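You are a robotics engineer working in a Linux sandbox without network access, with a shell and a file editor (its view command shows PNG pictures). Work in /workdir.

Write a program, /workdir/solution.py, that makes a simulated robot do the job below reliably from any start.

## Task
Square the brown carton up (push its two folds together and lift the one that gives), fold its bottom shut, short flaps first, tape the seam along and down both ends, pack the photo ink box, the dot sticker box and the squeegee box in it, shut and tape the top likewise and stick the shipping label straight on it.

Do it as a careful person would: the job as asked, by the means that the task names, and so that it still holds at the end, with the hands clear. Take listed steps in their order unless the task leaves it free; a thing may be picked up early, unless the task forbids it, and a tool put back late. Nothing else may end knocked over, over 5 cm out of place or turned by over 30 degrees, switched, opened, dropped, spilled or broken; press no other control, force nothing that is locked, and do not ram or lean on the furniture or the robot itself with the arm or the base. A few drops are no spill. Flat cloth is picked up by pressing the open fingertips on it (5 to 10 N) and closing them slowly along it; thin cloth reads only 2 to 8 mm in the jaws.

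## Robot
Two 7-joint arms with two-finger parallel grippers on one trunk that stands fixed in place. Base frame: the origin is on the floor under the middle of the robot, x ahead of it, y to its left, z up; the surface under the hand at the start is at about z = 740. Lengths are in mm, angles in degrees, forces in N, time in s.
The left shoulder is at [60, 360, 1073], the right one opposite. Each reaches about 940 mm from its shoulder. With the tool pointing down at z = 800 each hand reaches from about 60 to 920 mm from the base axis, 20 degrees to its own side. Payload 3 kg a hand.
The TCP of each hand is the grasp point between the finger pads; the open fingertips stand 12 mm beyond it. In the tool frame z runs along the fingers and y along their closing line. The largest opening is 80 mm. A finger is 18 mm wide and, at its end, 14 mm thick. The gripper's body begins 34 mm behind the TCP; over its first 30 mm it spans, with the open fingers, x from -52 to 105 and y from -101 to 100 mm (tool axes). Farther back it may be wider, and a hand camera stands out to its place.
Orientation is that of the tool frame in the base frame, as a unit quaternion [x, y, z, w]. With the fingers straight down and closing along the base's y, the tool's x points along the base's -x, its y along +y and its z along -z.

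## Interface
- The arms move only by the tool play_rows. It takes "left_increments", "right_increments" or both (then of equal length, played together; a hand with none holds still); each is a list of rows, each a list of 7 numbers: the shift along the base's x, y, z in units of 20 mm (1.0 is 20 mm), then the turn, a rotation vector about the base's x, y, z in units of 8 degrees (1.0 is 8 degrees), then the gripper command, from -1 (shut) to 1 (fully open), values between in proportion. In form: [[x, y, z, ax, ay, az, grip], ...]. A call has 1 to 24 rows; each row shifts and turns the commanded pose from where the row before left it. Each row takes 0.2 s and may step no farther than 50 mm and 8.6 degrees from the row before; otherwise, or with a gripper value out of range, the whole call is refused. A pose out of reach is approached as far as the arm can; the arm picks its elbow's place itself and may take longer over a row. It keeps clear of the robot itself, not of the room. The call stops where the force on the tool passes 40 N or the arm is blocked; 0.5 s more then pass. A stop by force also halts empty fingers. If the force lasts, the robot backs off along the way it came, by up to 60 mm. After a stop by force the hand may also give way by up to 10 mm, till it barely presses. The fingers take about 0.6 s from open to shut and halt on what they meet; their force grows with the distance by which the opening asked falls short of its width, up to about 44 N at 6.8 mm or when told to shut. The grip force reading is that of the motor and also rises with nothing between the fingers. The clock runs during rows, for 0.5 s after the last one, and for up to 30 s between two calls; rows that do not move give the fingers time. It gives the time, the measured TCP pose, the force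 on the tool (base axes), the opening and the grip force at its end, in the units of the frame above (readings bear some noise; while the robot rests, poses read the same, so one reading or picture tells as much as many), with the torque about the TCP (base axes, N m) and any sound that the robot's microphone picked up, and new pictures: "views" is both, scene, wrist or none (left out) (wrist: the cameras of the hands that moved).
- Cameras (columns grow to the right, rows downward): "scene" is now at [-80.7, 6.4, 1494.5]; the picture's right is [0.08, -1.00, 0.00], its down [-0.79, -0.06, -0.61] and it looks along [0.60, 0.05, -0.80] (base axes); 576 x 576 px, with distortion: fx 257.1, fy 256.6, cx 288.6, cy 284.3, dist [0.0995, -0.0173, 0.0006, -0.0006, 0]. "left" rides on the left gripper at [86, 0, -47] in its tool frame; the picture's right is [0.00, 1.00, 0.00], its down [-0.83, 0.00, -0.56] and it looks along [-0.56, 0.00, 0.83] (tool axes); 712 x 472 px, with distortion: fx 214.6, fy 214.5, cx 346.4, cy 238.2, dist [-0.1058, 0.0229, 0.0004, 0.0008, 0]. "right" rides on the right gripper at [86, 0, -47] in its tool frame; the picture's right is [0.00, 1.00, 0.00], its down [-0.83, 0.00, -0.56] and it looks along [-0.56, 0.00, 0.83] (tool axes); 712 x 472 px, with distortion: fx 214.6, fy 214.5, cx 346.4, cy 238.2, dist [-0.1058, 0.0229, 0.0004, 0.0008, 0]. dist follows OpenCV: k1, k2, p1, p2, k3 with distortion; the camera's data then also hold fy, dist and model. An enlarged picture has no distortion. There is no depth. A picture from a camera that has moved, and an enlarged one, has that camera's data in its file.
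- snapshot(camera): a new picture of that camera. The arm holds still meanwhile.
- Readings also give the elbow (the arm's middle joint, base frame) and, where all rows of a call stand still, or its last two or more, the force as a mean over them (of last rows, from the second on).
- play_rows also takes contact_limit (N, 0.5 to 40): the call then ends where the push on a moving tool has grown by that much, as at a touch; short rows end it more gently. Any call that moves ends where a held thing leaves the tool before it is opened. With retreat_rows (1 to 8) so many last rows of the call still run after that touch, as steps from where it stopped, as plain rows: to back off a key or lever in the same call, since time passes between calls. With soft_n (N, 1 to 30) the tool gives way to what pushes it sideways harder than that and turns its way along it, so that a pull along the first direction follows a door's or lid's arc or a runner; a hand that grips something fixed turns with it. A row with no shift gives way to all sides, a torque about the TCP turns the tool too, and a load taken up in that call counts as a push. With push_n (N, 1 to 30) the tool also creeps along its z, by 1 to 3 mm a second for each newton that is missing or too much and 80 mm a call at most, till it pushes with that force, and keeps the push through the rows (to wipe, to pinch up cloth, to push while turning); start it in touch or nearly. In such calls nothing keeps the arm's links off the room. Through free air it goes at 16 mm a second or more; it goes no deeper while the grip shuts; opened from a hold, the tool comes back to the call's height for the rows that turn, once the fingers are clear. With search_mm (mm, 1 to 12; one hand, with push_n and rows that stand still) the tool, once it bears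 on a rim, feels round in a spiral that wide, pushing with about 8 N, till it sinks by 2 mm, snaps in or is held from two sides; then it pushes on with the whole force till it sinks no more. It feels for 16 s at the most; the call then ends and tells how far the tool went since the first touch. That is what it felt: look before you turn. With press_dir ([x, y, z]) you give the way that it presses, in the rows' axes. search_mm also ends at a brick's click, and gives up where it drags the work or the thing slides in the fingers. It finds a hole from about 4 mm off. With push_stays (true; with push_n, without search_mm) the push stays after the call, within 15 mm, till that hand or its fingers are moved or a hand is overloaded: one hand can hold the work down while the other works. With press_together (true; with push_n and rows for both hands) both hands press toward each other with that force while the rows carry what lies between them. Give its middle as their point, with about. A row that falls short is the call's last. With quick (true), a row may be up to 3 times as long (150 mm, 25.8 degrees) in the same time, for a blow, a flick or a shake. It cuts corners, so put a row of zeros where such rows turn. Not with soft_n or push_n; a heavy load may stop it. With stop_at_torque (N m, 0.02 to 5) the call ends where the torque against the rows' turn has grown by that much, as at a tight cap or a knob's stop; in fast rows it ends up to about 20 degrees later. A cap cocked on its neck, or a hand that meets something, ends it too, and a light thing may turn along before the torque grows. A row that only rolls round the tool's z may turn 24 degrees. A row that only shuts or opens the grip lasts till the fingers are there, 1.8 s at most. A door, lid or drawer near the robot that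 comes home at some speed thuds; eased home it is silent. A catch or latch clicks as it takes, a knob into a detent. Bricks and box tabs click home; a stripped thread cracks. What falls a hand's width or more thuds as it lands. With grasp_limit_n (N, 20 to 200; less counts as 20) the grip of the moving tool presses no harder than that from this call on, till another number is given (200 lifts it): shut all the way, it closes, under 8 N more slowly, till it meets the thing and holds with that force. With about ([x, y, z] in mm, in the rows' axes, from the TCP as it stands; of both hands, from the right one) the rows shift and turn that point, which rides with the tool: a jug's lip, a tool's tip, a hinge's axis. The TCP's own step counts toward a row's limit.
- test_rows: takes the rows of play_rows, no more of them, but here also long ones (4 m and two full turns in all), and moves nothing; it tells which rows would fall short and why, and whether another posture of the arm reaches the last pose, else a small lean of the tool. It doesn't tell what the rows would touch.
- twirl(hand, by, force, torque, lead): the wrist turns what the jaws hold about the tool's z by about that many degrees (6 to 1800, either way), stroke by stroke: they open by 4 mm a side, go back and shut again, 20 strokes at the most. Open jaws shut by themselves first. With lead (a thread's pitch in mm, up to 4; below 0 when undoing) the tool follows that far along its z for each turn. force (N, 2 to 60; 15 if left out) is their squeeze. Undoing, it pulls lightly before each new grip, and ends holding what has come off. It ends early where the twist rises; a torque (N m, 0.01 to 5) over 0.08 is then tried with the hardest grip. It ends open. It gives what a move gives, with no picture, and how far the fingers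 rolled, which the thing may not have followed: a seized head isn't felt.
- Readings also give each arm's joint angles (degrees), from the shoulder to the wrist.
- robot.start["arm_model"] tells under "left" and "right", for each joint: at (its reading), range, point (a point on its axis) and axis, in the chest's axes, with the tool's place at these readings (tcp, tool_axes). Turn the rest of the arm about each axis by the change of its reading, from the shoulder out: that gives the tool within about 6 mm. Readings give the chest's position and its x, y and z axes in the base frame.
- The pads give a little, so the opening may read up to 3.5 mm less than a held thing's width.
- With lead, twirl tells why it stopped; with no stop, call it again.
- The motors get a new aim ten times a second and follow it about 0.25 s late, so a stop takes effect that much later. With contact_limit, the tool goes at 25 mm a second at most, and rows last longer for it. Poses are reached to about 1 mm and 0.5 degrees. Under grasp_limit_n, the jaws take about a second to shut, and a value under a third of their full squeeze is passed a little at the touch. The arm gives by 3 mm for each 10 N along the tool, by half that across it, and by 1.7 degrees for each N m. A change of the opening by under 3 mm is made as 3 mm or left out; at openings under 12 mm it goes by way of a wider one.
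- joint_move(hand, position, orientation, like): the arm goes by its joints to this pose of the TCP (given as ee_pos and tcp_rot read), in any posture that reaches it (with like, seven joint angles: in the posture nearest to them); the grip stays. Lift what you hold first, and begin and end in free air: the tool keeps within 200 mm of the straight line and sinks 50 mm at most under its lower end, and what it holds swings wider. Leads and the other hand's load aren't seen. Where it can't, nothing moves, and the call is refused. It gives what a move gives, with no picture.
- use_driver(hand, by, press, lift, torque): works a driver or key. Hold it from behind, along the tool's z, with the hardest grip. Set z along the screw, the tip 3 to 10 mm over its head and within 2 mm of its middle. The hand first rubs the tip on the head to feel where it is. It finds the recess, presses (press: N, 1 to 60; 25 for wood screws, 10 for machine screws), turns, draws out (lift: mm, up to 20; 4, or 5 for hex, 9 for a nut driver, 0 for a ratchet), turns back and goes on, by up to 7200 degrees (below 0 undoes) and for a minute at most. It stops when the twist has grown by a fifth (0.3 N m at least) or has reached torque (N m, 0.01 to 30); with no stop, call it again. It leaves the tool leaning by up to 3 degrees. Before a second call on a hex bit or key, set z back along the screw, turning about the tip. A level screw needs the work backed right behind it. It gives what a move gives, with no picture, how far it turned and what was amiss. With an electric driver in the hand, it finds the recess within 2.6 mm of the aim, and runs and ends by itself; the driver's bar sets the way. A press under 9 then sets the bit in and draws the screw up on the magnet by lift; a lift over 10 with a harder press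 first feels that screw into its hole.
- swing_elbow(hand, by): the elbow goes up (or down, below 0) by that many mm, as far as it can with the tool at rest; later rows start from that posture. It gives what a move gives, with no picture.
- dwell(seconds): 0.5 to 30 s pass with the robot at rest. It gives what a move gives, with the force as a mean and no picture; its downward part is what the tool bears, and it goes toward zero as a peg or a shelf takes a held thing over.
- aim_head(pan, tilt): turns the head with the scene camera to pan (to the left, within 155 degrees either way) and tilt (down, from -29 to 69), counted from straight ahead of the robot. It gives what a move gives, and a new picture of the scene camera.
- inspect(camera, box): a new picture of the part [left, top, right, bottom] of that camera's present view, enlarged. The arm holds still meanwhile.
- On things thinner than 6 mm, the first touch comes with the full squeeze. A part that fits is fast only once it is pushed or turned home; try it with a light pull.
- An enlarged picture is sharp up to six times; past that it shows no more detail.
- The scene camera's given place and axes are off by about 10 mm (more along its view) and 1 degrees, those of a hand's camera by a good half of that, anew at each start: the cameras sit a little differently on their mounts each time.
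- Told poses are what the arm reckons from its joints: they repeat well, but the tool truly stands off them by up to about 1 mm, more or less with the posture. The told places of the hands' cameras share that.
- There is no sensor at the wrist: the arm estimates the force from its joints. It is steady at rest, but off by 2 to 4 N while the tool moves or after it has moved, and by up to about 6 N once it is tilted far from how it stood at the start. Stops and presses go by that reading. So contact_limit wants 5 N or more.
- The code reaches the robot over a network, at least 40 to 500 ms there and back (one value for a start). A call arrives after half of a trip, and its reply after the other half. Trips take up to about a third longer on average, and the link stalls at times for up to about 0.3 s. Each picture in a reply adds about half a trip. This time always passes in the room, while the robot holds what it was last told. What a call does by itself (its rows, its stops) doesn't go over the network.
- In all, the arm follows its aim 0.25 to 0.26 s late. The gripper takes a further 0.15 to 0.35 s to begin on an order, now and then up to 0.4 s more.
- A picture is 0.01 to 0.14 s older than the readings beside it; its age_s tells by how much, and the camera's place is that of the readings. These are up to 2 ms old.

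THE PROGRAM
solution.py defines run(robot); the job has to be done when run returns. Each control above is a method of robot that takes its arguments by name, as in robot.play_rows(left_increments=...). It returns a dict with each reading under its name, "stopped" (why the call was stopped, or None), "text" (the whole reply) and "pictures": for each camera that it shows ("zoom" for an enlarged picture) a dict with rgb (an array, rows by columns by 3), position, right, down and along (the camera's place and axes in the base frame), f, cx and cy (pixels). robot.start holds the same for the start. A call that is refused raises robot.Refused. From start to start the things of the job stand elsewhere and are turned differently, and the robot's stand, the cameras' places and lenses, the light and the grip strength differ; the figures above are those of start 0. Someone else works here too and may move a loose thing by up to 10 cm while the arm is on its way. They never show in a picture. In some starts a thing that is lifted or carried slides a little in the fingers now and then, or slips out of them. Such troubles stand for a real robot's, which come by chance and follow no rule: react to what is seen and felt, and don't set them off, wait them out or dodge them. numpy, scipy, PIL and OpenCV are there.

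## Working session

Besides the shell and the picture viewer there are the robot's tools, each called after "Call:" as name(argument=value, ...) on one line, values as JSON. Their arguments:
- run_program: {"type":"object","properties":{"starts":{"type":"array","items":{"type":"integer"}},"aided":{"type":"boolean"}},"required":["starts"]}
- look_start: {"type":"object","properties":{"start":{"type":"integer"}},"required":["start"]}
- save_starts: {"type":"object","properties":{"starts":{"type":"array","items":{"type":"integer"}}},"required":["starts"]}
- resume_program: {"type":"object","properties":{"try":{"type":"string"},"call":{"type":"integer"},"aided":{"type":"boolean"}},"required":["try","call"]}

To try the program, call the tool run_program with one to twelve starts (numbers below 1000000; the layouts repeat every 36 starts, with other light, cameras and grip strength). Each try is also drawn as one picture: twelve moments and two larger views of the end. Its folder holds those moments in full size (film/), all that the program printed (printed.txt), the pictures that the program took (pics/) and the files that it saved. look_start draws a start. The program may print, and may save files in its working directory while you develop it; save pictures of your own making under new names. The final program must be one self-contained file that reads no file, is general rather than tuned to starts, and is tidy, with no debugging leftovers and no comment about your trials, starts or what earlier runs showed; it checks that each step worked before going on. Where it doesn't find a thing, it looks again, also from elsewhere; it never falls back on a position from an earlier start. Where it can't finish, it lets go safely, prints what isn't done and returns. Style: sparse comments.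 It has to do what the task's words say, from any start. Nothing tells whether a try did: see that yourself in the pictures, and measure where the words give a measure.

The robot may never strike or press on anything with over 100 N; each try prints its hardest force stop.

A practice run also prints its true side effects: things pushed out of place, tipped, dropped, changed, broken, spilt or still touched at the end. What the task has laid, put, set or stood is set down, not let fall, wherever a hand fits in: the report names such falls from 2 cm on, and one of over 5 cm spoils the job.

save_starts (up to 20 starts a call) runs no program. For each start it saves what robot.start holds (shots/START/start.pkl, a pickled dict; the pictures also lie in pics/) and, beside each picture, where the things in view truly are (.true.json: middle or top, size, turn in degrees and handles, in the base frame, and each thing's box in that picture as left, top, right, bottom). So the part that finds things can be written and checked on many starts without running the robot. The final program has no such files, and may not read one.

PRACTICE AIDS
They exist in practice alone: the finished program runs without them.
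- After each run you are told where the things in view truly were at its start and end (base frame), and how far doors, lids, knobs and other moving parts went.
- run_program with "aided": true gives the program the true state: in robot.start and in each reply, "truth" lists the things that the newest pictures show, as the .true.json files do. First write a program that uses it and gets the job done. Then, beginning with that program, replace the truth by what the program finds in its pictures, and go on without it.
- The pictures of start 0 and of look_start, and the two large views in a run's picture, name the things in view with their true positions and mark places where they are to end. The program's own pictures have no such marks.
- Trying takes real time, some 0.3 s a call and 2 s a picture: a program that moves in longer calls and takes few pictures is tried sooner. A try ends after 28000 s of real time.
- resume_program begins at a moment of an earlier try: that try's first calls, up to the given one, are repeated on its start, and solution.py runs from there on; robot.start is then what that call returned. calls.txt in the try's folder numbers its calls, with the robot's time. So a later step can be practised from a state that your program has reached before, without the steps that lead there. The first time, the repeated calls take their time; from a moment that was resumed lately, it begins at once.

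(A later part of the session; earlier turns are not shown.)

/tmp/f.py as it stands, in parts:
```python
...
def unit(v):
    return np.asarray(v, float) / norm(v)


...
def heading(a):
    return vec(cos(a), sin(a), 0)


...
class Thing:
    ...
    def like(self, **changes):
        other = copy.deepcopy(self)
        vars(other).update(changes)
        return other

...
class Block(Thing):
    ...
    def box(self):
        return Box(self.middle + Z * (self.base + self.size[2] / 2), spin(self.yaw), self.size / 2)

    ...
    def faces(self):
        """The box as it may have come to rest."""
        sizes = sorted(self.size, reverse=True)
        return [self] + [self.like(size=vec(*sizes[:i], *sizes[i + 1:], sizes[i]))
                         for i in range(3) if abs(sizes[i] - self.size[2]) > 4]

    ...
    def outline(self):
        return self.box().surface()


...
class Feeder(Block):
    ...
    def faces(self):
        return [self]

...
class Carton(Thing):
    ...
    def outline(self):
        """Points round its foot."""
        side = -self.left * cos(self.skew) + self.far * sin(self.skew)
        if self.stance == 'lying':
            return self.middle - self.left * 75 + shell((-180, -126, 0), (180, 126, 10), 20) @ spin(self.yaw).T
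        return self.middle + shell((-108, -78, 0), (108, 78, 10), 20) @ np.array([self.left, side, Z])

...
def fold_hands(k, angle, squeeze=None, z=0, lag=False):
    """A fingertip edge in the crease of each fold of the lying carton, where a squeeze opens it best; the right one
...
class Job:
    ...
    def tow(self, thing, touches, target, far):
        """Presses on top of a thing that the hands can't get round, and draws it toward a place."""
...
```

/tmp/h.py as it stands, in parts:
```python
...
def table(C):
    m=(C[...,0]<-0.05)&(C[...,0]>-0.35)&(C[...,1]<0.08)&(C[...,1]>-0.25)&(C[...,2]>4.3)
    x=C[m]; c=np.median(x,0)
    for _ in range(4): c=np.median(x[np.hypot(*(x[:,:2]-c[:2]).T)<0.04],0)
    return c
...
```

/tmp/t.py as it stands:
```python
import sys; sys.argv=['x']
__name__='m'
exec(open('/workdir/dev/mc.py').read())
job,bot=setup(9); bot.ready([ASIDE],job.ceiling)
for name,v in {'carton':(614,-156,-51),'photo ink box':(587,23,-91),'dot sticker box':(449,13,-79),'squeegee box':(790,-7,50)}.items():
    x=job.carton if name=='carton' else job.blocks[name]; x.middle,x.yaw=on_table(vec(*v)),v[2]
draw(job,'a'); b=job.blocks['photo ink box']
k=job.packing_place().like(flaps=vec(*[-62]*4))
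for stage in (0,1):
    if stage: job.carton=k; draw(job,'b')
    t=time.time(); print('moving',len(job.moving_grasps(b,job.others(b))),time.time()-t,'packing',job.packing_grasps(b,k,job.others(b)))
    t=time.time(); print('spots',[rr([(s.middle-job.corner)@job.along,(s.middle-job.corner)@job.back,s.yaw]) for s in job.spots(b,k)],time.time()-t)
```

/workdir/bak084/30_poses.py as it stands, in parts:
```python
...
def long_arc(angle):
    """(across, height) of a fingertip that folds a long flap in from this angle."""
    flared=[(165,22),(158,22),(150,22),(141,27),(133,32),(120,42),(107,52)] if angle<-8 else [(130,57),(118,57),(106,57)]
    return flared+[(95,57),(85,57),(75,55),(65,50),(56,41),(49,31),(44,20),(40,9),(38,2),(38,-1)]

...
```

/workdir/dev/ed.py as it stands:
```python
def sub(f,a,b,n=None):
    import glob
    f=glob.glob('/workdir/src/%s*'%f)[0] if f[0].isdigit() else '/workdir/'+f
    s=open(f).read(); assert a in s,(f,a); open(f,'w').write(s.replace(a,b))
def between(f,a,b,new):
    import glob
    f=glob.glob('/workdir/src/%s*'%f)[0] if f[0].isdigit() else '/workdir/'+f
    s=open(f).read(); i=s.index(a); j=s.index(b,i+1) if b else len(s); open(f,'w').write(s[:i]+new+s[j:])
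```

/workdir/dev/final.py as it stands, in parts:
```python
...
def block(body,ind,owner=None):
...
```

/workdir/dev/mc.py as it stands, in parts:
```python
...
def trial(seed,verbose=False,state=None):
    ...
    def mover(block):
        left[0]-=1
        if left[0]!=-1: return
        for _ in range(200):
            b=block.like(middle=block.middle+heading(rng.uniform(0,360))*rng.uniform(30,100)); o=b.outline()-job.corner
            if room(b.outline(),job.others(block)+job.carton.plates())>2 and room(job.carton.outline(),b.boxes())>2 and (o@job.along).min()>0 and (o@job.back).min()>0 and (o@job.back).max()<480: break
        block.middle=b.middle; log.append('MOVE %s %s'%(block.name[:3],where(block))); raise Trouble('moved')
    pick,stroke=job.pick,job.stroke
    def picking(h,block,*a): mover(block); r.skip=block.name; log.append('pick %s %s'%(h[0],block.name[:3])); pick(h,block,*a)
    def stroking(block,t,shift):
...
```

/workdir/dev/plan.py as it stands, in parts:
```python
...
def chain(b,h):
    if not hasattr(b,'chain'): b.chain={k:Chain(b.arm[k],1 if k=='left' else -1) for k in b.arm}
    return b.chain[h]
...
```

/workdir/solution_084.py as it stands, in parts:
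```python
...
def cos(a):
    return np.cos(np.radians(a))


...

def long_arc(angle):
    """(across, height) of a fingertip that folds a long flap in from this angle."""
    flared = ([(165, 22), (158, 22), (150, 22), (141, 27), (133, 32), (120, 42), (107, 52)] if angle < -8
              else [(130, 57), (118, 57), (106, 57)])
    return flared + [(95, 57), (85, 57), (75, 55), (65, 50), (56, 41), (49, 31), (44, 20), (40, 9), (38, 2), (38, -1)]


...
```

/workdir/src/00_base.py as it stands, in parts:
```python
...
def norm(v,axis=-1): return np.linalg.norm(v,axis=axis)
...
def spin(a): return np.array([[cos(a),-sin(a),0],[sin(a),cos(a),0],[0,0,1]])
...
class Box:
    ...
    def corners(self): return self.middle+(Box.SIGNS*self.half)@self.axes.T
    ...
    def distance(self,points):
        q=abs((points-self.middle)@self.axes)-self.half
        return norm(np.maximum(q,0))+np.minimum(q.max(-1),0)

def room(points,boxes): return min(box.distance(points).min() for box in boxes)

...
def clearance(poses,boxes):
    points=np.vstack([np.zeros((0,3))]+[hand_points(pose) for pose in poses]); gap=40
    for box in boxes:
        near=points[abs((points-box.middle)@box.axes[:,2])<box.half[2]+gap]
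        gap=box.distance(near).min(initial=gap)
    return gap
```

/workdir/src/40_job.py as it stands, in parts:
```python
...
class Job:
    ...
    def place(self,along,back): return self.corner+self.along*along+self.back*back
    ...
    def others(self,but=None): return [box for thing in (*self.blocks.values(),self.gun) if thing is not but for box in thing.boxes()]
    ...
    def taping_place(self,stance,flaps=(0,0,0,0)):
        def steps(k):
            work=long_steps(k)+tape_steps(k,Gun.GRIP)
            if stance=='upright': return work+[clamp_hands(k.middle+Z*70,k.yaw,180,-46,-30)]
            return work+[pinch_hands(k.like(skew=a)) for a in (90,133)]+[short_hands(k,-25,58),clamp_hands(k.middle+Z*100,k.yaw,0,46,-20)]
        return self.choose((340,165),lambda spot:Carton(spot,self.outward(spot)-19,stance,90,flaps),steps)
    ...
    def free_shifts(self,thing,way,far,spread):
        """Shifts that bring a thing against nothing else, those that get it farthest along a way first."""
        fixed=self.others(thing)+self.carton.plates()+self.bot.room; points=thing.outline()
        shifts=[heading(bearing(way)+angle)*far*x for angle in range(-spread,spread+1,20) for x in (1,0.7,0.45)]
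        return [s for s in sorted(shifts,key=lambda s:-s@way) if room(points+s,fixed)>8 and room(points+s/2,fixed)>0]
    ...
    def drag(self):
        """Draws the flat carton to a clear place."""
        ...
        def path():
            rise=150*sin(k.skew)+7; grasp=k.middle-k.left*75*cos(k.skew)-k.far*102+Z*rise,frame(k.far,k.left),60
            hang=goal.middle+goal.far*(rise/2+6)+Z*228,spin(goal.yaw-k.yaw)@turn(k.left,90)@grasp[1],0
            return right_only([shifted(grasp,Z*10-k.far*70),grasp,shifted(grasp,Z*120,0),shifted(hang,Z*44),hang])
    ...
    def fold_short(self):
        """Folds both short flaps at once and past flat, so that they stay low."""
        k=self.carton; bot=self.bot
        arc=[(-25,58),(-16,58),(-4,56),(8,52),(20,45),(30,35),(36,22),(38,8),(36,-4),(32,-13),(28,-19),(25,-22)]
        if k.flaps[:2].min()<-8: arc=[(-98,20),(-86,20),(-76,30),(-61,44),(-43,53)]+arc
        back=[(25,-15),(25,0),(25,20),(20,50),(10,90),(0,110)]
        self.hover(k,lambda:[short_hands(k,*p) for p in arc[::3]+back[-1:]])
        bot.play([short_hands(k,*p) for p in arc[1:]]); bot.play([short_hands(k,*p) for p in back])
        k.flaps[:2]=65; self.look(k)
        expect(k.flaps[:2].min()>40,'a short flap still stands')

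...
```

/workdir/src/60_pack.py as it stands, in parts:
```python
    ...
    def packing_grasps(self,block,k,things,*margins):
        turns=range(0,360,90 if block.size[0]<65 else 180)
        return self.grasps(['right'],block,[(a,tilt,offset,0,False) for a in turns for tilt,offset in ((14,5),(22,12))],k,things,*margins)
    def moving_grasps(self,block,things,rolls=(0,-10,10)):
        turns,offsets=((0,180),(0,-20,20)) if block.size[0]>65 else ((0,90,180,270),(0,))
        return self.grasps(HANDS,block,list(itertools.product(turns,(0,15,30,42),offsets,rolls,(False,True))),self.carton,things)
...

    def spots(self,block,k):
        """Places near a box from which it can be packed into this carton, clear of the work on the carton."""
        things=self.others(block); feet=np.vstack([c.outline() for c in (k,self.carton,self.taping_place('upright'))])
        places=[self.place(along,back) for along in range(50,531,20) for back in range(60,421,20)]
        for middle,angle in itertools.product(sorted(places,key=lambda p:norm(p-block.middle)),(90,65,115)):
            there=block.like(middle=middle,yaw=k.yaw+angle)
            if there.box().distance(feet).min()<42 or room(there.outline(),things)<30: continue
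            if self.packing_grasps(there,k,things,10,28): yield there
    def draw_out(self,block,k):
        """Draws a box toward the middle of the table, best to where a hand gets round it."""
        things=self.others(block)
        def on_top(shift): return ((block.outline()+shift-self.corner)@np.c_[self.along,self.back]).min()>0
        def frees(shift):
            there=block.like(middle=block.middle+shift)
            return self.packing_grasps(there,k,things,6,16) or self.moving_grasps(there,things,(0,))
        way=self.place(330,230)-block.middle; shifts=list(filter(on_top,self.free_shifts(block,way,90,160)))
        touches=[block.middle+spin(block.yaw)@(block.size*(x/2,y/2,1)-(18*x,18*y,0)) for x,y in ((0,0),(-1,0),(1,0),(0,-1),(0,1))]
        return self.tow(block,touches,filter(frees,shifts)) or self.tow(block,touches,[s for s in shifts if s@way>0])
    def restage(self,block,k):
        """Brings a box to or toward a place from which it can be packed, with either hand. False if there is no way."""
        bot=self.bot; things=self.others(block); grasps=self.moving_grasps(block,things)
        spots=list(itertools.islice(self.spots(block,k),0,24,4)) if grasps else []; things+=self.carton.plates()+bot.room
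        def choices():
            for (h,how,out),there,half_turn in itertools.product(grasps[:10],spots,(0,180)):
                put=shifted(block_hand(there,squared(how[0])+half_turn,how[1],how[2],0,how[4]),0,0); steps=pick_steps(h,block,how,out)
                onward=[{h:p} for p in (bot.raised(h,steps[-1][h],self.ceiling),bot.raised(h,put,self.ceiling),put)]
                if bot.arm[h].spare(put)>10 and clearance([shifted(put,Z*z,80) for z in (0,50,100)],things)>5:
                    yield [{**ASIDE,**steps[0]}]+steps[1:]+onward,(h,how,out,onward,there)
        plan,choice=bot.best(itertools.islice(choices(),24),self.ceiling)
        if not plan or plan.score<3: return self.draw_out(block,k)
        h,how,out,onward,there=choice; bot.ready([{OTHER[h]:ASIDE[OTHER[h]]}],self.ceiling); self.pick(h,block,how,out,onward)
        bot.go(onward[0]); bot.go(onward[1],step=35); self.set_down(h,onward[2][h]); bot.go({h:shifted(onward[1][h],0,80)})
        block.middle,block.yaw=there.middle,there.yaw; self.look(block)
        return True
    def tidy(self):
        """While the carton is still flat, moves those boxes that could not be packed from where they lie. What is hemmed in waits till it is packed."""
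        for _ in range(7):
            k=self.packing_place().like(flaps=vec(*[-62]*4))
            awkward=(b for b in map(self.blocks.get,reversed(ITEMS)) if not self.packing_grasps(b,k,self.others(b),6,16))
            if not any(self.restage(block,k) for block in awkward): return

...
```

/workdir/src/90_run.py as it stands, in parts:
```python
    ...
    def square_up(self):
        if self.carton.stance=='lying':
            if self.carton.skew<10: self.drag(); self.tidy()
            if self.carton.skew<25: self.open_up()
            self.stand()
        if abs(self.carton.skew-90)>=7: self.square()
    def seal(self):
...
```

View /workdir/pics/m.png

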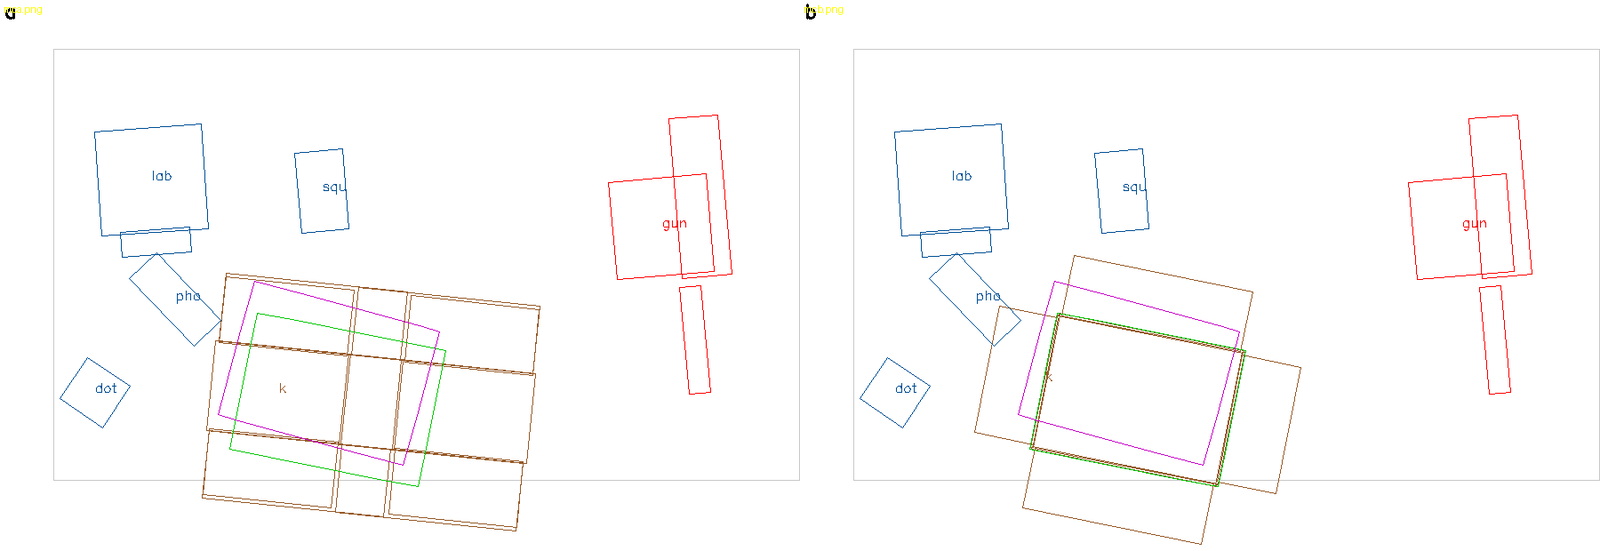

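```bash
cd /workdir; python3 - <<'E'
import sys; sys.path.insert(0,'/workdir/dev')
from ed import *
between('60','    def spots(','    def restage(','''    def spots(self,block,k):
        """Places near a box from which it can be packed into this carton, clear of the work on the carton; the roomy ones first."""
        things=self.others(block); feet=np.vstack([c.outline() for c in (k,self.carton,self.taping_place('upright'))])
        places=sorted((self.place(along,back) for along in range(30,531,20) for back in range(40,441,20)),key=lambda p:norm(p-block.middle))
        for angles,gap,*margins in (((90,65,115),42,10,28),((90,65,115,40,140),24,6.5,17)):
            for middle,angle in itertools.product(places,angles):
                there=block.like(middle=middle,yaw=k.yaw+angle)
                if there.box().distance(feet).min()<gap or not self.bears(there) or room(there.outline(),things)<gap-12: continue
                if self.packing_grasps(there,k,things,*margins): yield there
    def bears(self,block): return ((block.box().corners()-self.corner)@np.c_[self.along,self.back]).min()>4
    def draw_out(self,block,k,in_steps):
        """Draws a box to where it can be packed; in steps, also to where it can be picked up, or just toward the middle of the table."""
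        things=self.others(block); way=self.place(330,230)-block.middle
        def frees(shift):
            there=block.like(middle=block.middle+shift)
            return self.packing_grasps(there,k,things,6,16) or in_steps and self.moving_grasps(there,things,(0,))
        shifts=[s for s in self.free_shifts(block,way,90,160) if self.bears(block.like(middle=block.middle+s))]
        touches=[block.middle+spin(block.yaw)@(block.size*(x/2,y/2,1)-(18*x,18*y,0)) for x,y in ((0,0),(-1,0),(1,0),(0,-1),(0,1))]
        return self.tow(block,touches,itertools.chain(filter(frees,shifts),(s for s in shifts if in_steps and s@way>0)))
''')
sub('60',"return self.draw_out(block,k)","return self.draw_out(block,k,spots or not grasps)")
sub('90',"""            if self.carton.skew<10: self.drag(); self.tidy()
""","""            if self.carton.skew<10:
                self.drag(); self.tidy()
                if clearance(fold_hands(self.carton,2,-12).values(),self.others())<5: self.drag()
""")
E
export OMP_NUM_THREADS=1 OPENBLAS_NUM_THREADS=1; python3 /tmp/t.py | cut -c1-400 & python3 dev/mc.py 297; wait; sed -n 1,77p src/00_base.py
```

```text
9 L9 ok {'dragfoot': 2} 38s | pick l pho; pick r pho; pick r dot; pick r squ
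moving 102 7.750684022903442 packing []
spots [[70, 200, -16], [50, 200, 34], [390, 320, 34]] 8.287968397140503
moving 0 3.413450002670288 packing []
spots [[530, 220, 9], [70, 200, -16], [50, 200, 34], [390, 320, 34], [530, 200, -16], [530, 220, 9], [530, 240, 9]] 16.638254642486572
"""Squares up a flat carton, tapes its bottom, packs it, tapes its top and labels it.

Things are found by fitting their outlines to the pictures, and all moves are laid out in their frames.
A pose is (place, axes, opening) in the base frame, and a step is a dict of poses by hand. Units are mm, degrees and N."""
import contextlib
import copy
import functools
import itertools
import cv2
import numpy as np
from scipy.spatial.transform import Rotation

TABLE=740.0
HANDS=('left','right')
OTHER={'left':'right','right':'left'}
SIDE={'left':1,'right':-1}
Z=np.array([0.0,0.0,1.0])

class Trouble(Exception):
    """A step did not go as planned."""

def expect(condition,otherwise):
    if not condition: raise Trouble(otherwise)

# --- Geometry ---
def vec(*values): return np.array(values,float)
def norm(v,axis=-1): return np.linalg.norm(v,axis=axis)
def unit(v): return np.asarray(v,float)/norm(v)
def sin(a): return np.sin(np.radians(a))
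def cos(a): return np.cos(np.radians(a))
def heading(a): return vec(cos(a),sin(a),0)
def bearing(v): return float(np.degrees(np.arctan2(v[1],v[0])))
def wrap(a,period=360): return (a+period/2)%period-period/2
def squared(a): return a-wrap(a,90)
def turn(axis,angle): return Rotation.from_rotvec(unit(axis)*np.radians(angle)).as_matrix()
def spin(a): return np.array([[cos(a),-sin(a),0],[sin(a),cos(a),0],[0,0,1]])
def on_table(p): return vec(p[0],p[1],TABLE)

def frame(z,x):
    z=unit(z); x=unit(x-z*np.dot(x,z))
    return np.column_stack([x,np.cross(z,x),z])

def lean(toward,angle,camera_low=True):
    """Fingers down and tipped toward a level direction, closing across it."""
    x=toward*cos(angle)+Z*sin(angle)
    return frame(toward*sin(angle)-Z*cos(angle),-x if camera_low else x)

def tip(point,R,opening=0):
    """The pose whose lowest fingertip corner is level with the point."""
    return point-12*R[:,2]+Z*(9*abs(R[2,0])+(opening/2+14)*abs(R[2,1])),R,opening

def shifted(pose,by,opening=None): return pose[0]+by,pose[1],pose[2] if opening is None else opening

def ease(n):
    k=np.arange(n); speed=np.minimum(1,np.minimum((k+1)/2,(n-k-0.5)/2.5))
    return np.cumsum(speed)/speed.sum()

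class Glide:
    """A straight move; the tool's z swings the short way and the tool rolls about it."""
    def __init__(self,a,b,long_way=False):
        self.p,self.R,self.shift,self.opening=a[0],a[1],b[0]-a[0],b[2]
        axis=np.cross(a[1][:,2],b[1][:,2])
        self.swing=axis/(norm(axis)+1e-12)*np.arctan2(norm(axis),a[1][:,2]@b[1][:,2])
        self.roll=bearing((Rotation.from_rotvec(self.swing).as_matrix()@a[1]).T@b[1][:,0])
        if long_way: self.roll-=360*np.sign(self.roll)
    def at(self,k): return self.p+self.shift*k,Rotation.from_rotvec(self.swing*k).as_matrix()@self.R@spin(self.roll*k),self.opening
    def steps(self,mm,degrees): return max(norm(self.shift)/mm,np.hypot(self.roll,np.degrees(norm(self.swing)))/degrees)

class Box:
    SIGNS=np.array(list(itertools.product((-1,1),repeat=3)))
    def __init__(self,middle,axes,half): self.middle,self.axes,self.half=middle,axes,np.asarray(half,float)
    def corners(self): return self.middle+(Box.SIGNS*self.half)@self.axes.T
    def surface(self): return self.middle+shell(-self.half,self.half,20)@self.axes.T
    def distance(self,points):
        q=abs((points-self.middle)@self.axes)-self.half
        return norm(np.maximum(q,0))+np.minimum(q.max(-1),0)
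```

```bash
cd /workdir; python3 - <<'E'
import sys; sys.path.insert(0,'/workdir/dev')
from ed import *
sub('60','24,6.5,17','24,7.5,19')
sub('dev/mc.py',"""rng.uniform(30,100)); o=b.outline()-job.corner
""","""rng.uniform(30,100))
            if seed>=1000:
                f=block.faces(); b=(f[0] if rng.random()<0.6 or 'ink' in block.name else f[rng.integers(len(f))]).like(middle=block.middle+unit(job.carton.middle-block.middle)*rng.uniform(0,110)+heading(rng.uniform(0,360))*rng.uniform(0,40),yaw=block.yaw+rng.normal()*40)
            o=b.outline()-job.corner
""")
sub('dev/mc.py',"block.middle=b.middle;","vars(block).update(vars(b));")
E
export OMP_NUM_THREADS=1 OPENBLAS_NUM_THREADS=1; (python3 dev/mc.py 45 135 > /tmp/mc1.txt; python3 dev/mc.py 1000 1054 > /tmp/mc2.txt) > /tmp/mc.err 2>&1 &
sleep 2; cat src/50_tape.py
```

```text
    # --- Taping ---
    def gun_holds(self,*guns):
        """Grasps at the end of the handle that reach the gun in all these places, the best first."""
        found=[]
        for along,tilt,roll in itertools.product((-30,-42,-51),(25,35,45),(0,-8,-15,-22,-28)):
            how=along,tilt,False,roll,-roll/3; holds=[gun.grasp(*how) for gun in guns]; spare=self.bot.spare(right_only(holds))
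            if spare>6 and hand_points(holds[0])[:,2].min()>TABLE+3.5: found.append((min(spare,25)+roll/2+along/4,how))
        return [how for _,how in sorted(found,reverse=True)]
    def move_gun(self,goal):
        """Slides the gun along the table by its handle."""
        gun=self.gun; bot=self.bot; holds=self.gun_holds(gun,goal); expect(holds,'the tape gun is out of reach')
        def path():
            a,b=gun.grasp(*holds[0]),goal.grasp(*holds[0])
            return right_only([shifted(a,-60*a[1][:,2]),a,shifted(b,0,0),shifted(b,-60*b[1][:,2])])
        self.hover(gun,path); steps=path(); self.gun_home=self.gun_home or gun.like()
        self.close_in(steps[1]); bot.grip('right',0); expect(bot.width('right')>15,'the handle is not in the fingers')
        bot.go(steps[2],step=12); bot.grip('right',60); bot.go(steps[3])
        gun.middle,gun.yaw=goal.middle,goal.yaw; self.look(gun)
    def take_gun(self):
        bot=self.bot; gun=self.gun; self.look(gun)
        if bot.arm['right'].spare(gun.grasp())<12:
            nearer=(gun.like(middle=gun.middle-(self.along*0.5+self.back*0.87)*pull) for pull in range(10,400,10))
            self.move_gun(next(g for g in nearer if bot.arm['right'].spare(g.grasp())>25))
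        def path():
            grasp=gun.grasp(); back=heading(gun.yaw)
            return right_only([shifted(grasp,Z*60-back*15),shifted(grasp,Z*30),grasp,shifted(grasp,Z*30,0),shifted(grasp,Z*280-back*120,0)])
        self.hover(gun,path); steps=path(); self.gun_home,self.gun_rest=self.gun_home or gun.like(),gun.like()
        bot.go(steps[1]); self.close_in(steps[2]); bot.grip('right',0)
        expect(19<bot.width('right')<26,'the handle is not in the fingers')
        self.hold_gun(Gun.GRIP); bot.go(steps[3],step=4); bot.go(steps[4],step=30)
    def hold_gun(self,grip):
        self.grip=grip
        self.bot.arm['right'].load=(np.array([Gun.ROLL,Gun.ROLLER])-grip[0])@grip[1] if grip else Arm.EMPTY
    def look_at_grip(self):
        held=HeldGun(self.bot.pose('right'),self.grip); views=self.eye.views(held,40)
        match=max((refine(held,views,reach) for reach in (12,30)),key=lambda match:match.value)
        expect(not match.wrong,'the tape gun has turned in the fingers')
        if match.sure: self.hold_gun(match.thing.grip)
    def roll(self,*keys):
        """Rolls through keys of (run, pitch, press, pry, drag)."""
        poses=[]
        for a,b in zip(keys,keys[1:]):
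            n=int(max(abs(b[0]-a[0])/(3.5 if 108<abs(a[0]+b[0])/2<129 else 9),abs(b[1]-a[1])/5))+1
            poses+=[roller_hand(self.carton,self.grip,*(vec(*a)+(vec(*b)-a)*i/n)) for i in range(1,n+1)]
        self.bot.play(right_only(poses))
    def carry_gun(self,*places,**options):
        for where in places: self.bot.go(dict(right=gun_hand(self.carton,self.grip,*where)),**options)
    def lay_strip(self):
        """One strip: up the right end, along the seam and down the left end, where it is torn off."""
        bot=self.bot; k=self.carton; pry=np.interp(bot.last['right_grip_force'],(22,36),(5,0))
        self.carry_gun((-150,20,92)); self.carry_gun((-135,-55,92),hold=2); hanging,shut=bot.force('right')[2],bot.width('right')
        self.roll((-181,92,-6,0,0),(-180,92,0,0,0),(-179.5,92,3,0,0),(-179,92,6,0,0),(-179,92,6,0.4*pry,1),(-179,92,6,0.8*pry,2),(-128.5,92,6,1.1*pry,2))
        self.roll((-128.5,92,6,1.1*pry),(-118,87,6-pry,pry),(-108.5,80,9-3*pry,0.7*pry),(-104,80,12-3*pry,0.4*pry),(-100,80,15,0.3*pry))
        for _ in range(6):
            stalled=bot.width('right')>shut+0.6; lack=-12 if stalled else min(12,15-(bot.force('right')[2]-hanging))
            if abs(lack)<3: break
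            self.grip=self.grip[0]+vec(0.3*lack,0,0),self.grip[1]; bot.go(dict(right=roller_hand(k,self.grip,-100,80,15,0.3*pry)),hold=2)
        expect(abs(lack)<8,'the roller does not bear on the seam')
        self.roll((-100,80,15,0.3*pry),(-40,80,15,0))
        bot.go(dict(left=straddle_hand(k,25))); bot.go(dict(left=beside_hand(k,20))); bot.go(dict(left=beside_hand(k,-8)),step=8)
        self.roll((-40,80,15),(60,79,15),(100,77,14),(108.5,76,11))
        corner=[(119,9,75),(124,9,73),(130,11,68),(135,13,60),(137,11,52),(137,8,44),(137,5,36),(136,1,29),(133,-2,24),(128,-3,24),(124,-3,24),(120,-3,24),(117,-3,24),(115,-3,24,-0.5*pry)]
        bot.play(right_only(gun_hand(k,self.grip,*where) for where in corner))
        self.roll((134,24,8,-0.6*pry),(143,24,8,-0.9*pry),(180,24,8,-1.1*pry))
        self.carry_gun((140,-45,32),(195,-10,55),(170,70,75),swing=6)
    def tape(self):
        """Lays the strip and, however that ends, takes both hands off the carton."""
        bot=self.bot; k=self.carton
        bot.ready(tape_steps(k,self.grip),self.ceiling); self.look_at_grip()
        try: self.lay_strip()
        finally:
            roller=HeldGun(bot.aim['right'],self.grip).at(Gun.ROLLER)-k.at(0,0)
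            if roller[2]<60: bot.go(dict(right=shifted(bot.aim['right'],Z*(70-roller[2])+k.left*20*np.sign(roller@k.left))),step=20)
            self.carry_gun((0,90,85),swing=6)
            bot.go(dict(left=shifted(bot.aim['left'],Z*33))); bot.go(dict(left=shifted(beside_hand(k,100),k.left*130)))
    def park_gun(self):
        bot=self.bot; axes=spin(self.gun.yaw)
        rest=self.gun.middle+Z*29+axes@self.grip[0],axes@self.grip[1],0; over=shifted(rest,Z*110-axes[:,0]*40)
        bot.ready(right_only([shifted(rest,Z*250-axes[:,0]*120),over,rest]),self.ceiling)
        bot.go(dict(right=over)); bot.go(dict(right=shifted(rest,Z*40)),step=25); bot.go(dict(right=rest),step=8,contact_limit=8)
        bot.grip('right',60); self.hold_gun(None); bot.go(dict(right=shifted(over,0,60)))
    def check_tape(self):
        """Looks for tape on three stretches of the seam and on both end walls."""
        k=self.carton
        self.bot.ready([both(lambda h:camera_hand(k.at(108*SIDE[h],0,-30),-k.left*SIDE[h],50,230))],self.ceiling)
        self.look(k)
        stretches=[([k.at(along,across) for along in range(first,first+61,10) for across in (-10,10)],Z) for first in (-98,-30,38)]
        stretches+=[([k.at(108.5*end,across,-down) for down in range(8,45,6) for across in (-10,10)],k.left*end) for end in (-1,1)]
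        self.taped.remove(k.stance)
        for points,normal in stretches:
            expect(max(shares(self.views,np.array(points),normal,lambda tone:tone[:,0]-tone[:,1]>0.78),default=1)>0.75,'the tape does not cover the seam and both ends')
        self.taped.add(k.stance)
    def return_gun(self):
        gun,home=self.gun,self.gun_home; self.look(gun)
        if gun.near(home,15,8): return
        goals=(home.like(middle=home.middle+(gun.middle-home.middle)*x) for x in np.linspace(0,1,11))
        self.move_gun(next((goal for goal in goals if self.gun_holds(gun,goal)),home))
        expect(gun.near(home,45,25),'the tape gun is not back in its place')
```

```bash
cd /workdir; for f in runs/0{69,7[0-9],8[0-4]}*/printed.txt; do grep -H "Trying\|Not done" $f | cut -c6-190 | sed 's/\/printed.txt//; s/the commanded pose is now the measured one//'; done | grep -v "^07[0-35-8]\|^08[12]"
```

```text
069_start100:[76 open_up] Trying to square the carton up: the fold did not give
069_start100:[254 check_tape] Trying to shut and tape the bottom: the tape does not cover the seam and both ends
069_start100:[344 check_tape] Trying to shut and tape the bottom: the tape does not cover the seam and both ends
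069_start100:[433 check_tape] Trying to shut and tape the bottom: the tape does not cover the seam and both ends
069_start100:[523 check_tape] Trying to shut and tape the bottom: the tape does not cover the seam and both ends
069_start100:[613 check_tape] Trying to shut and tape the bottom: the tape does not cover the seam and both ends
069_start100:Not done: shut and tape the bottom; turn the carton over; pack the photo ink box; pack the dot sticker box; pack the squeegee box; shut and tape the top; put th
069_start101:[48 tidy] Trying to square the carton up: stopped in row 6 (right hand): the held thing left the tool; 
069_start101:[165 fold_long] Trying to shut and tape the bottom: the carton is not where it should be
069_start101:[350 pack] Trying to pack the dot sticker box: something is in the way of the fingers
069_start101:[373 pack] Trying to pack the dot sticker box: something is in the way of the fingers
069_start101:[396 pack] Trying to pack the dot sticker box: something is in the way of the fingers
069_start101:[419 pack] Trying to pack the dot sticker box: something is in the way of the fingers
069_start101:[442 pack] Trying to pack the dot sticker box: something is in the way of the fingers
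069_start101:Not done: pack the dot sticker box; pack the squeegee box; shut and tape the top; put the tape gun back; stick the label on
069_start102:[250 check_tape] Trying to shut and tape the bottom: the tape does not cover the seam and both ends
069_start102:[340 check_tape] Trying to shut and tape the bottom: the tape does not cover the seam and both ends
069_start102:[431 check_tape] Trying to shut and tape the bottom: the tape does not cover the seam and both ends
069_start102:[523 check_tape] Trying to shut and tape the bottom: the tape does not cover the seam and both ends
069_start102:[602 park_gun] Trying to shut and tape the bottom: stopped in row 4 (right hand): the held thing left the tool; 
069_start102:Not done: shut and tape the bottom; turn the carton over; pack the photo ink box; pack the dot sticker box; pack the squeegee box; shut and tape the top; put th
069_start104:[293 pack] Trying to pack the dot sticker box: something is in the way of the fingers
069_start104:[317 pack] Trying to pack the dot sticker box: something is in the way of the fingers
069_start104:[341 pack] Trying to pack the dot sticker box: something is in the way of the fingers
069_start104:[365 pack] Trying to pack the dot sticker box: something is in the way of the fingers
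069_start104:[389 pack] Trying to pack the dot sticker box: something is in the way of the fingers
069_start104:Not done: pack the dot sticker box; pack the squeegee box; shut and tape the top; put the tape gun back; stick the label on
069_start107:[279 pack] Trying to pack the dot sticker box: stopped in row 6 (right hand): the held thing left the tool; 
069_start107:[414 tape] Trying to shut and tape the top: stopped in row 1 (right hand): the held thing left the tool; 
069_start107:[452 take_gun] Trying to shut and tape the top: the tape gun is out of reach
069_start107:[489 take_gun] Trying to shut and tape the top: the tape gun is out of reach
069_start107:[525 take_gun] Trying to shut and tape the top: the tape gun is out of reach
069_start107:[577 take_gun] Trying to shut and tape the top: the tape gun is out of reach
069_start107:Not done: shut and tape the top; put the tape gun back; stick the label on
069_start110:[274 pack] Trying to pack the dot sticker box: the dot sticker box is not in the fingers
069_start110:[464 label] Trying to stick the label on: stopped in row 4 (left hand): the force on the tool passed its limit at 40 N (the readings are from after the stop); t
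069_start110:[480 label] Trying to stick the label on: stopped in row 4 (left hand): the force on the tool passed its limit at 40 N (the readings are from after the stop); t
069_start110:[496 label] Trying to stick the label on: stopped in row 4 (left hand): the force on the tool passed its limit at 40 N (the readings are from after the stop); t
069_start110:[512 label] Trying to stick the label on: stopped in row 4 (left hand): the force on the tool passed its limit at 44 N (the readings are from after the stop); t
069_start110:[528 label] Trying to stick the label on: stopped in row 4 (left hand): the force on the tool passed its limit at 40 N (the readings are from after the stop); t
069_start110:Not done: stick the label on
074_start111:[71 tidy] Trying to square the carton up: the photo ink box is not in the fingers
074_start111:[451 tape] Trying to shut and tape the top: stopped in row 7 (right hand): the force on the tool passed its limit at 47 N (the readings are from after the stop)
074_start111:[452 park_gun] [504 take_gun] Trying to shut and tape the top: the tape gun is not where it should be
074_start111:[524 recover] Trying to shut and tape the top: not in view: tape gun
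074_start111:[543 recover] Trying to shut and tape the top: not in view: tape gun
074_start111:[561 recover] Trying to shut and tape the top: not in view: tape gun
074_start111:Not done: shut and tape the top; stick the label on; put the tape gun back
074_start112:[173 tape] Trying to shut and tape the bottom: stopped in row 3 (right hand): the held thing left the tool; 
074_start112:[199 recover] Trying to shut and tape the bottom: not in view: tape gun
074_start112:[221 recover] Trying to shut and tape the bottom: not in view: tape gun
074_start112:[244 recover] Trying to shut and tape the bottom: not in view: tape gun
074_start112:[266 recover] Trying to shut and tape the bottom: not in view: tape gun
074_start112:Not done: shut and tape the bottom; turn the carton over; pack the photo ink box; pack the dot sticker box; pack the squeegee box; shut and tape the top; stick 
074_start113:[47 tidy] Trying to square the carton up: the squeegee box is not in the fingers
074_start113:[55 tidy] Trying to square the carton up: the squeegee box is out of reach
074_start113:[61 tidy] Trying to square the carton up: the squeegee box is out of reach
074_start113:[67 tidy] Trying to square the carton up: the squeegee box is out of reach
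074_start113:[73 tidy] Trying to square the carton up: the squeegee box is out of reach
074_start113:Not done: square the carton up; shut and tape the bottom; turn the carton over; pack the photo ink box; pack the dot sticker box; pack the squeegee box; shut an
074_start118:[326 pack] Trying to pack the squeegee box: something is in the way of the fingers
074_start119:[85 square] Trying to square the carton up: the carton is not square
074_start119:[212 park_gun] Trying to shut and tape the bottom: stopped in row 5 (right hand): the held thing left the tool; 
079_start111:[214 tape] Trying to shut and tape the bottom: row 9 (row 9: the arm would meet the other arm; short by 5.0 mm and 1.0 degrees)
079_start112:[166 tape] Trying to shut and tape the bottom: stopped in row 4 (right hand): the held thing left the tool; 
079_start112:[192 recover] Trying to shut and tape the bottom: not in view: tape gun
079_start112:[216 recover] Trying to shut and tape the bottom: not in view: tape gun
079_start112:[239 recover] Trying to shut and tape the bottom: not in view: tape gun
079_start112:[262 recover] Trying to shut and tape the bottom: not in view: tape gun
079_start112:Not done: shut and tape the bottom; turn the carton over; pack the photo ink box; pack the dot sticker box; pack the squeegee box; shut and tape the top; stick 
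079_start148:[488 label] Trying to stick the label on: the label is not in the fingers
079_start148:[516 label] Trying to stick the label on: the label is not in the fingers
079_start148:[542 label] Trying to stick the label on: the label is not in the fingers
079_start148:[568 label] Trying to stick the label on: the label is not in the fingers
079_start148:[595 label] Trying to stick the label on: the label is not in the fingers
079_start148:Not done: stick the label on; put the tape gun back
079_start164:[311 pack] Trying to pack the dot sticker box: something is in the way of the fingers
079_start164:[335 pack] Trying to pack the dot sticker box: something is in the way of the fingers
079_start164:[359 pack] Trying to pack the dot sticker box: something is in the way of the fingers
079_start164:[383 pack] Trying to pack the dot sticker box: something is in the way of the fingers
079_start164:[407 pack] Trying to pack the dot sticker box: something is in the way of the fingers
079_start164:Not done: pack the dot sticker box; pack the squeegee box; shut and tape the top; stick the label on; put the tape gun back
079_start168:[21 drag] Trying to square the carton up: it found no way there; nothing moved
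080_start180:[302 pack] Trying to pack the squeegee box: the squeegee box is not in the fingers
080_start182:[302 pack] Trying to pack the squeegee box: stopped in row 3 (right hand): the held thing left the tool; 
080_start182:[374 fold_long] Trying to shut and tape the top: no posture fits the move
080_start182:[383 fold_long] Trying to shut and tape the top: no posture fits the move
080_start182:[392 fold_long] Trying to shut and tape the top: no posture fits the move
080_start182:[401 fold_long] Trying to shut and tape the top: no posture fits the move
080_start182:[410 fold_long] Trying to shut and tape the top: no posture fits the move
080_start182:Not done: shut and tape the top; stick the label on; put the tape gun back
080_start188:[279 pack] Trying to pack the dot sticker box: stopped in row 5 (right hand): the held thing left the tool; 
080_start188:[391 fold_short] Trying to shut and tape the top: a short flap still stands
080_start188:[410 fold_short] Trying to shut and tape the top: a short flap still stands
080_start201:[21 drag] Trying to square the carton up: it found no way there; nothing moved
080_start201:[30 drag] Trying to square the carton up: row 16 (row 16: the arm would meet the other arm; short by 3.0 mm and 0.0 degrees)
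080_start203:[522 label] Trying to stick the label on: the label is not straight on the carton
080_start203:[535 label] Trying to stick the label on: there is no label on the feeder
080_start203:[546 label] Trying to stick the label on: there is no label on the feeder
080_start203:[557 label] Trying to stick the label on: there is no label on the feeder
080_start203:[568 label] Trying to stick the label on: there is no label on the feeder
080_start203:Not done: stick the label on; put the tape gun back
080_start206:[487 label] Trying to stick the label on: stopped in row 4 (left hand): the force on the tool passed its limit at 40 N (the readings are from after the stop); t
080_start206:[565 label] Trying to stick the label on: the label is not straight on the carton
080_start206:[581 label] Trying to stick the label on: the label feeder is not where it should be
080_start206:[605 label] Trying to stick the label on: the label feeder is not where it should be
080_start206:[619 label] Trying to stick the label on: the label feeder is not where it should be
080_start206:Not done: stick the label on; put the tape gun back
083_start208:[347 pack] Trying to pack the squeegee box: the squeegee box is not in the fingers
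083_start210:[44 tidy] Trying to square the carton up: the squeegee box is not where it should be
083_start210:[333 pack] Trying to pack the photo ink box: it found no way there; nothing moved
083_start214:[309 pack] Trying to pack the squeegee box: no posture fits the move
083_start239:[317 pack] Trying to pack the dot sticker box: stopped in row 6 (right hand): the held thing left the tool; 
084_start297:Trying to square the carton up: something is in the way of the fingers
084_start297:Trying to square the carton up: the photo ink box is hemmed in
084_start297:Trying to square the carton up: the photo ink box is hemmed in
084_start297:Trying to square the carton up: the photo ink box is hemmed in
084_start297:Trying to square the carton up: the photo ink box is hemmed in
084_start297:Not done: square the carton up; shut and tape the bottom; turn the carton over; pack the photo ink box; pack the dot sticker box; pack the squeegee box; shut an
084_start301:Trying to square the carton up: the dot sticker box has moved
084_start304:Trying to shut and tape the bottom: stopped in row 5 (right hand): the held thing left the tool; 
```

```bash
cd /workdir; grep -n "^1[56][0-9] \|^17[0-5] \|look 1[5-7]\|grip\|TROUBLE" runs/079_start112/dev.txt | head -24 | cut -c1-250; echo; grep -n "^1[67][0-9] \|look 1[6-7]\|grip\|TROUBLE" runs/074_start112/dev.txt | sed -n 8,18p | cut -c1-250; ls runs/079_start112/ | grep look1[5-9]; cat /tmp/mc1.txt | wc -l
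```

```text
122:150 play t232 take_gun:1019 r[884, -431, 769] e[-0.0, 0.1, 0.3] F[-1, -1, -4] M[0.17, -0.08, 0.12] w60.1 q[-23, 76, 28, 53, 1, 40, -68]  
123:151 play t234 take_gun:1019 r[885, -432, 770] e[0.2, -0.3, 1.2] F[-3, -2, 0] M[0.35, -0.33, 0.22] w22.0 q[-23, 76, 28, 53, 1, 41, -68]  
124:152 play t237 take_gun:1021 r[884, -431, 800] e[-0.0, -0.1, 0.5] F[-2, -2, -9] M[-0.02, -0.02, -0.13] w22.0 q[-24, 72, 28, 57, 1, 41, -67]  
125:153 play t240 take_gun:1021 r[805, -521, 1050] e[-0.7, 0.6, 0.6] F[-1, -3, -9] M[0.05, 0.0, -0.14] w22.0 q[-43, 39, 35, 79, 8, 54, -69]  
128:154 join t244 tape:1060 r[738, -395, 1308] e[-0.4, 0.2, -0.3] F[-1, -6, -6] M[0.33, -0.22, 0.15] w22.0 q[14, -1, -16, 104, -13, 30, -129]  
129:155 join t246 tape:1060 r[685, -347, 1192] e[0.3, 0.0, -0.3] F[-4, -3, -7] M[0.36, -0.38, 0.18] w22.0 q[85, -42, -82, 128, -37, 8, -187]  
130:156 join t248 tape:1060 r[684, -348, 1192] e[-0.5, -0.6, 0.0] F[-2, -2, -6] M[0.26, -0.08, 0.09] w22.0 q[91, -64, -80, 124, -75, 25, -164]  
131:157 play t250 tape:1060 r[685, -346, 1139] e[0.2, 1.4, -0.3] F[-1, -3, -6] M[0.34, -0.07, 0.18] w22.0 q[92, -63, -86, 125, -82, 18, -160]  
132:   grip [35.3, 0.0, -3.5] turn -1.3 true handle [1.1, 0.5, -4.5] centre [94.7, 17.9, -4.0]
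133:161 play t252 lay_strip:1042 r[688, -345, 1139] e[0.5, 0.9, -0.2] F[0, -3, -7] M[0.34, -0.12, 0.26] w22.0 q[92, -63, -86, 125, -80, 20, -161]  
134:162 play t254 lay_strip:1042 r[681, -332, 1065] e[-0.3, 0.6, 0.8] F[-2, -1, -1] M[0.2, -0.23, 0.23] w0.0 q[96, -62, -96, 126, -98, 13, -146] thud stopped in row 4 (right hand): the held thing left the tool; the commanded pose is now the measured 
135:163 play t256 tape:1064 r[690, -350, 1188] e[-0.2, -0.6, 0.3] F[-3, -2, -4] M[0.16, -0.19, 0.04] w0.0 q[91, -63, -80, 123, -73, 25, -165] thud 
136:164 play t258 tape:1065 r[606, -192, 1212] e[0.4, -0.3, -0.3] F[0, -4, -5] M[0.44, -0.16, 0.37] w0.0 q[88, -46, -67, 132, -87, 23, -135]  
137:165 play t259 tape:1066 l[580, -125, 966] e[0.7, 0.3, 5.6] F[2, 1, 0] M[-0.21, -0.07, -0.2] w70.0 q[-21, 67, 74, 99, -27, 41, -63]  
138:166 play t261 tape:1066 l[573, 5, 1039] e[0.6, 0.5, 5.5] F[2, 2, -2] M[-0.2, -0.15, -0.08] w0.0 q[-38, 63, 85, 101, -24, 68, -78]  
139:   TROUBLE 166 tape stopped in row 4 (right hand): the held thing left the tool; the commanded pose is now the measured one
140:167 play t262 let_go:1347 l[574, 5, 1039] e[0.8, 0.3, 5.5] F[2, 2, -2] M[-0.3, -0.12, 0.01] w0.0 q[-38, 63, 85, 101, -24, 69, -78]  
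141:168 play t263 let_go:1347 r[606, -192, 1212] e[0.3, -0.3, 0.1] F[-4, -3, -2] M[0.4, -0.13, 0.09] w0.0 q[88, -46, -67, 132, -87, 23, -135]  
143:169 join t265 tour:847 l[572, 5, 1033] e[-0.2, 0.4, -0.5] F[2, 2, -1] M[-0.26, -0.05, -0.11] w0.0 q[-34, 47, 74, 102, -5, 64, -91]  
144:170 join t269 tour:847 l[420, 390, 1161] e[-0.2, 0.0, 0.7] F[0, 0, 2] M[-0.09, -0.1, -0.02] w0.0 q[-24, -48, 16, 150, 14, 62, -6]  
145:171 play t274 tour:847 r[482, -517, 1062] e[1.7, 2.6, 2.2] F[-2, -1, -2] M[0.18, -0.17, -0.08] w79.9 q[41, -39, -59, 141, -32, 57, -23]  
146:172 play t275 tour:847 r[480, -520, 1062] e[0.3, -0.5, 1.5] F[-3, 1, -3] M[-0.03, -0.29, -0.06] w79.9 q[40, -39, -59, 141, -32, 57, -23]  
147:173 play t276 tour:847 l[420, 390, 1159] e[-0.2, -0.2, -0.6] F[0, 0, 4] M[-0.09, 0.02, 0.02] w79.9 q[-24, -48, 16, 150, 14, 62, -6] r[480, -520, 1061] e[0.3, -0.3, 1.4] F[-3, 0, -4] M[0.01, -0.28, -0.11] w79.9 q[40, -39, -59, 141, -32, 57, -23]  
173:   TROUBLE 192 recover not in view: tape gun

142:168 joint_move REFUSED it found no way there; nothing moved
143:169 join t258 tape:999 r[776, -394, 1188] e[-0.7, -0.3, 0.0] F[-1, -2, -8] M[0.59, 0.3, 0.15] w22.0 q[21, 12, -30, 100, 54, 40, 5]  
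144:170 join t262 tape:999 r[689, -348, 1193] e[-0.4, -0.3, 0.6] F[-2, -3, -6] M[0.28, 0.0, 0.03] w22.0 q[55, -10, -52, 124, 68, 19, 95]  
145:170 joint_move REFUSED it found no way there; nothing moved
146:171 join t268 tape:999 r[668, -357, 1279] e[-0.2, 0.2, 0.6] F[-3, -2, -8] M[-0.02, 0.2, 0.06] w22.0 q[73, -37, -65, 123, -3, 22, -35]  
147:172 join t273 tape:999 r[688, -348, 1193] e[-0.8, -0.0, 0.1] F[-2, -3, -6] M[0.15, 0.17, 0.1] w22.0 q[91, -64, -80, 123, -75, 24, -164]  
148:173 play t275 tape:999 r[690, -347, 1139] e[0.9, 0.4, -0.2] F[-3, -2, -4] M[0.31, -0.3, 0.16] w0.0 q[92, -63, -87, 124, -81, 18, -161] thud stopped in row 3 (right hand): the held thing left the tool; the commanded pose is now the measured one
149:   TROUBLE 173 tape stopped in row 3 (right hand): the held thing left the tool; the commanded pose is now the measured one
150:174 play t277 let_go:1277 l[593, -86, 985] e[1.1, 0.4, 5.4] F[3, 1, -1] M[-0.31, -0.11, -0.21] w70.2 q[-28, 66, 76, 102, -26, 43, -63]  
152:175 play t279 tour:827 l[594, -87, 1009] e[1.7, -0.4, 5.5] F[1, 3, -1] M[-0.46, -0.1, 0.0] w70.2 q[-28, 64, 78, 101, -25, 45, -62] r[690, -347, 1139] e[0.1, 0.0, -0.1] F[-4, -1, -4] M[0.28, -0.39, 0.0] w0.0 q[92, -63, -87, 124, -81, 18, -161]  
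153:176 join t281 tour:827 l[592, -87, 1003] e[0.2, -0.2, -0.4] F[2, 2, 0] M[-0.23, -0.17, -0.15] w70.2 q[-23, 51, 68, 102, -3, 41, -76]  
look160.pkl
look177.pkl
look180.pkl
look184.pkl
look188.pkl
look192.pkl
0
```

```bash
cd /workdir; python3 - <<'E'
import sys; sys.path.insert(0,'/workdir/dev')
from ed import *
sub('30','''def long_arc(angle):''','''def sagged(points,angle):
    """Waypoints that get behind a flared flap, lowered if it is bent out farther than usual."""
    return [(x,z+min(0,75*cos(angle)-32)*np.interp(z,[30,52],[1,0])) for x,z in points]

def long_arc(angle):''')
sub('30',"flared=[(165,22),(158,22),(150,22),(141,27),(133,32),(120,42),(107,52)] if","flared=sagged([(165,22),(158,22),(150,22),(141,27),(133,32),(120,42),(107,52)],angle) if")
sub('40',"arc=[(-98,20),(-86,20),(-76,30),(-61,44),(-43,53)]+arc","arc=sagged([(-98,20),(-86,20),(-76,30),(-61,44),(-43,53)],k.flaps[:2].min())+arc")
E
sleep 560; cat /tmp/mc.err; wc -l /tmp/mc1.txt; grep -v "ok  " /tmp/mc1.txt | cut -c1-300
```

```text
39 /tmp/mc1.txt
45 L9 ok {'open_up': -1} 66s | tow squ[71, -55]; pick l dot; MOVE pho 62,84,-75; !moved; pick r pho; pick r dot; pick r squ
57 L21 ok {'hand': (-11, 'rlab')} 35s | MOVE squ 210,433,-37; !moved; tow squ[46, -78]; pick l pho; pick r pho; pick r dot; pick r squ
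59 L23 ok {'open_up': -2} 39s | pick r squ; pick r pho; MOVE dot 199,212,-82; !moved; pick l dot; pick r dot; pick r squ
69 L33 ok {'open_up': -8} 39s | MOVE dot 201,151,130; !moved; pick l dot; pick r pho; pick r dot; pick r squ
81 L9 ok {'open_up': -1} 49s | MOVE squ 242,429,50; !moved; tow squ[36, -82]; pick l dot; pick l pho; pick r pho; pick r dot; pick r squ
```

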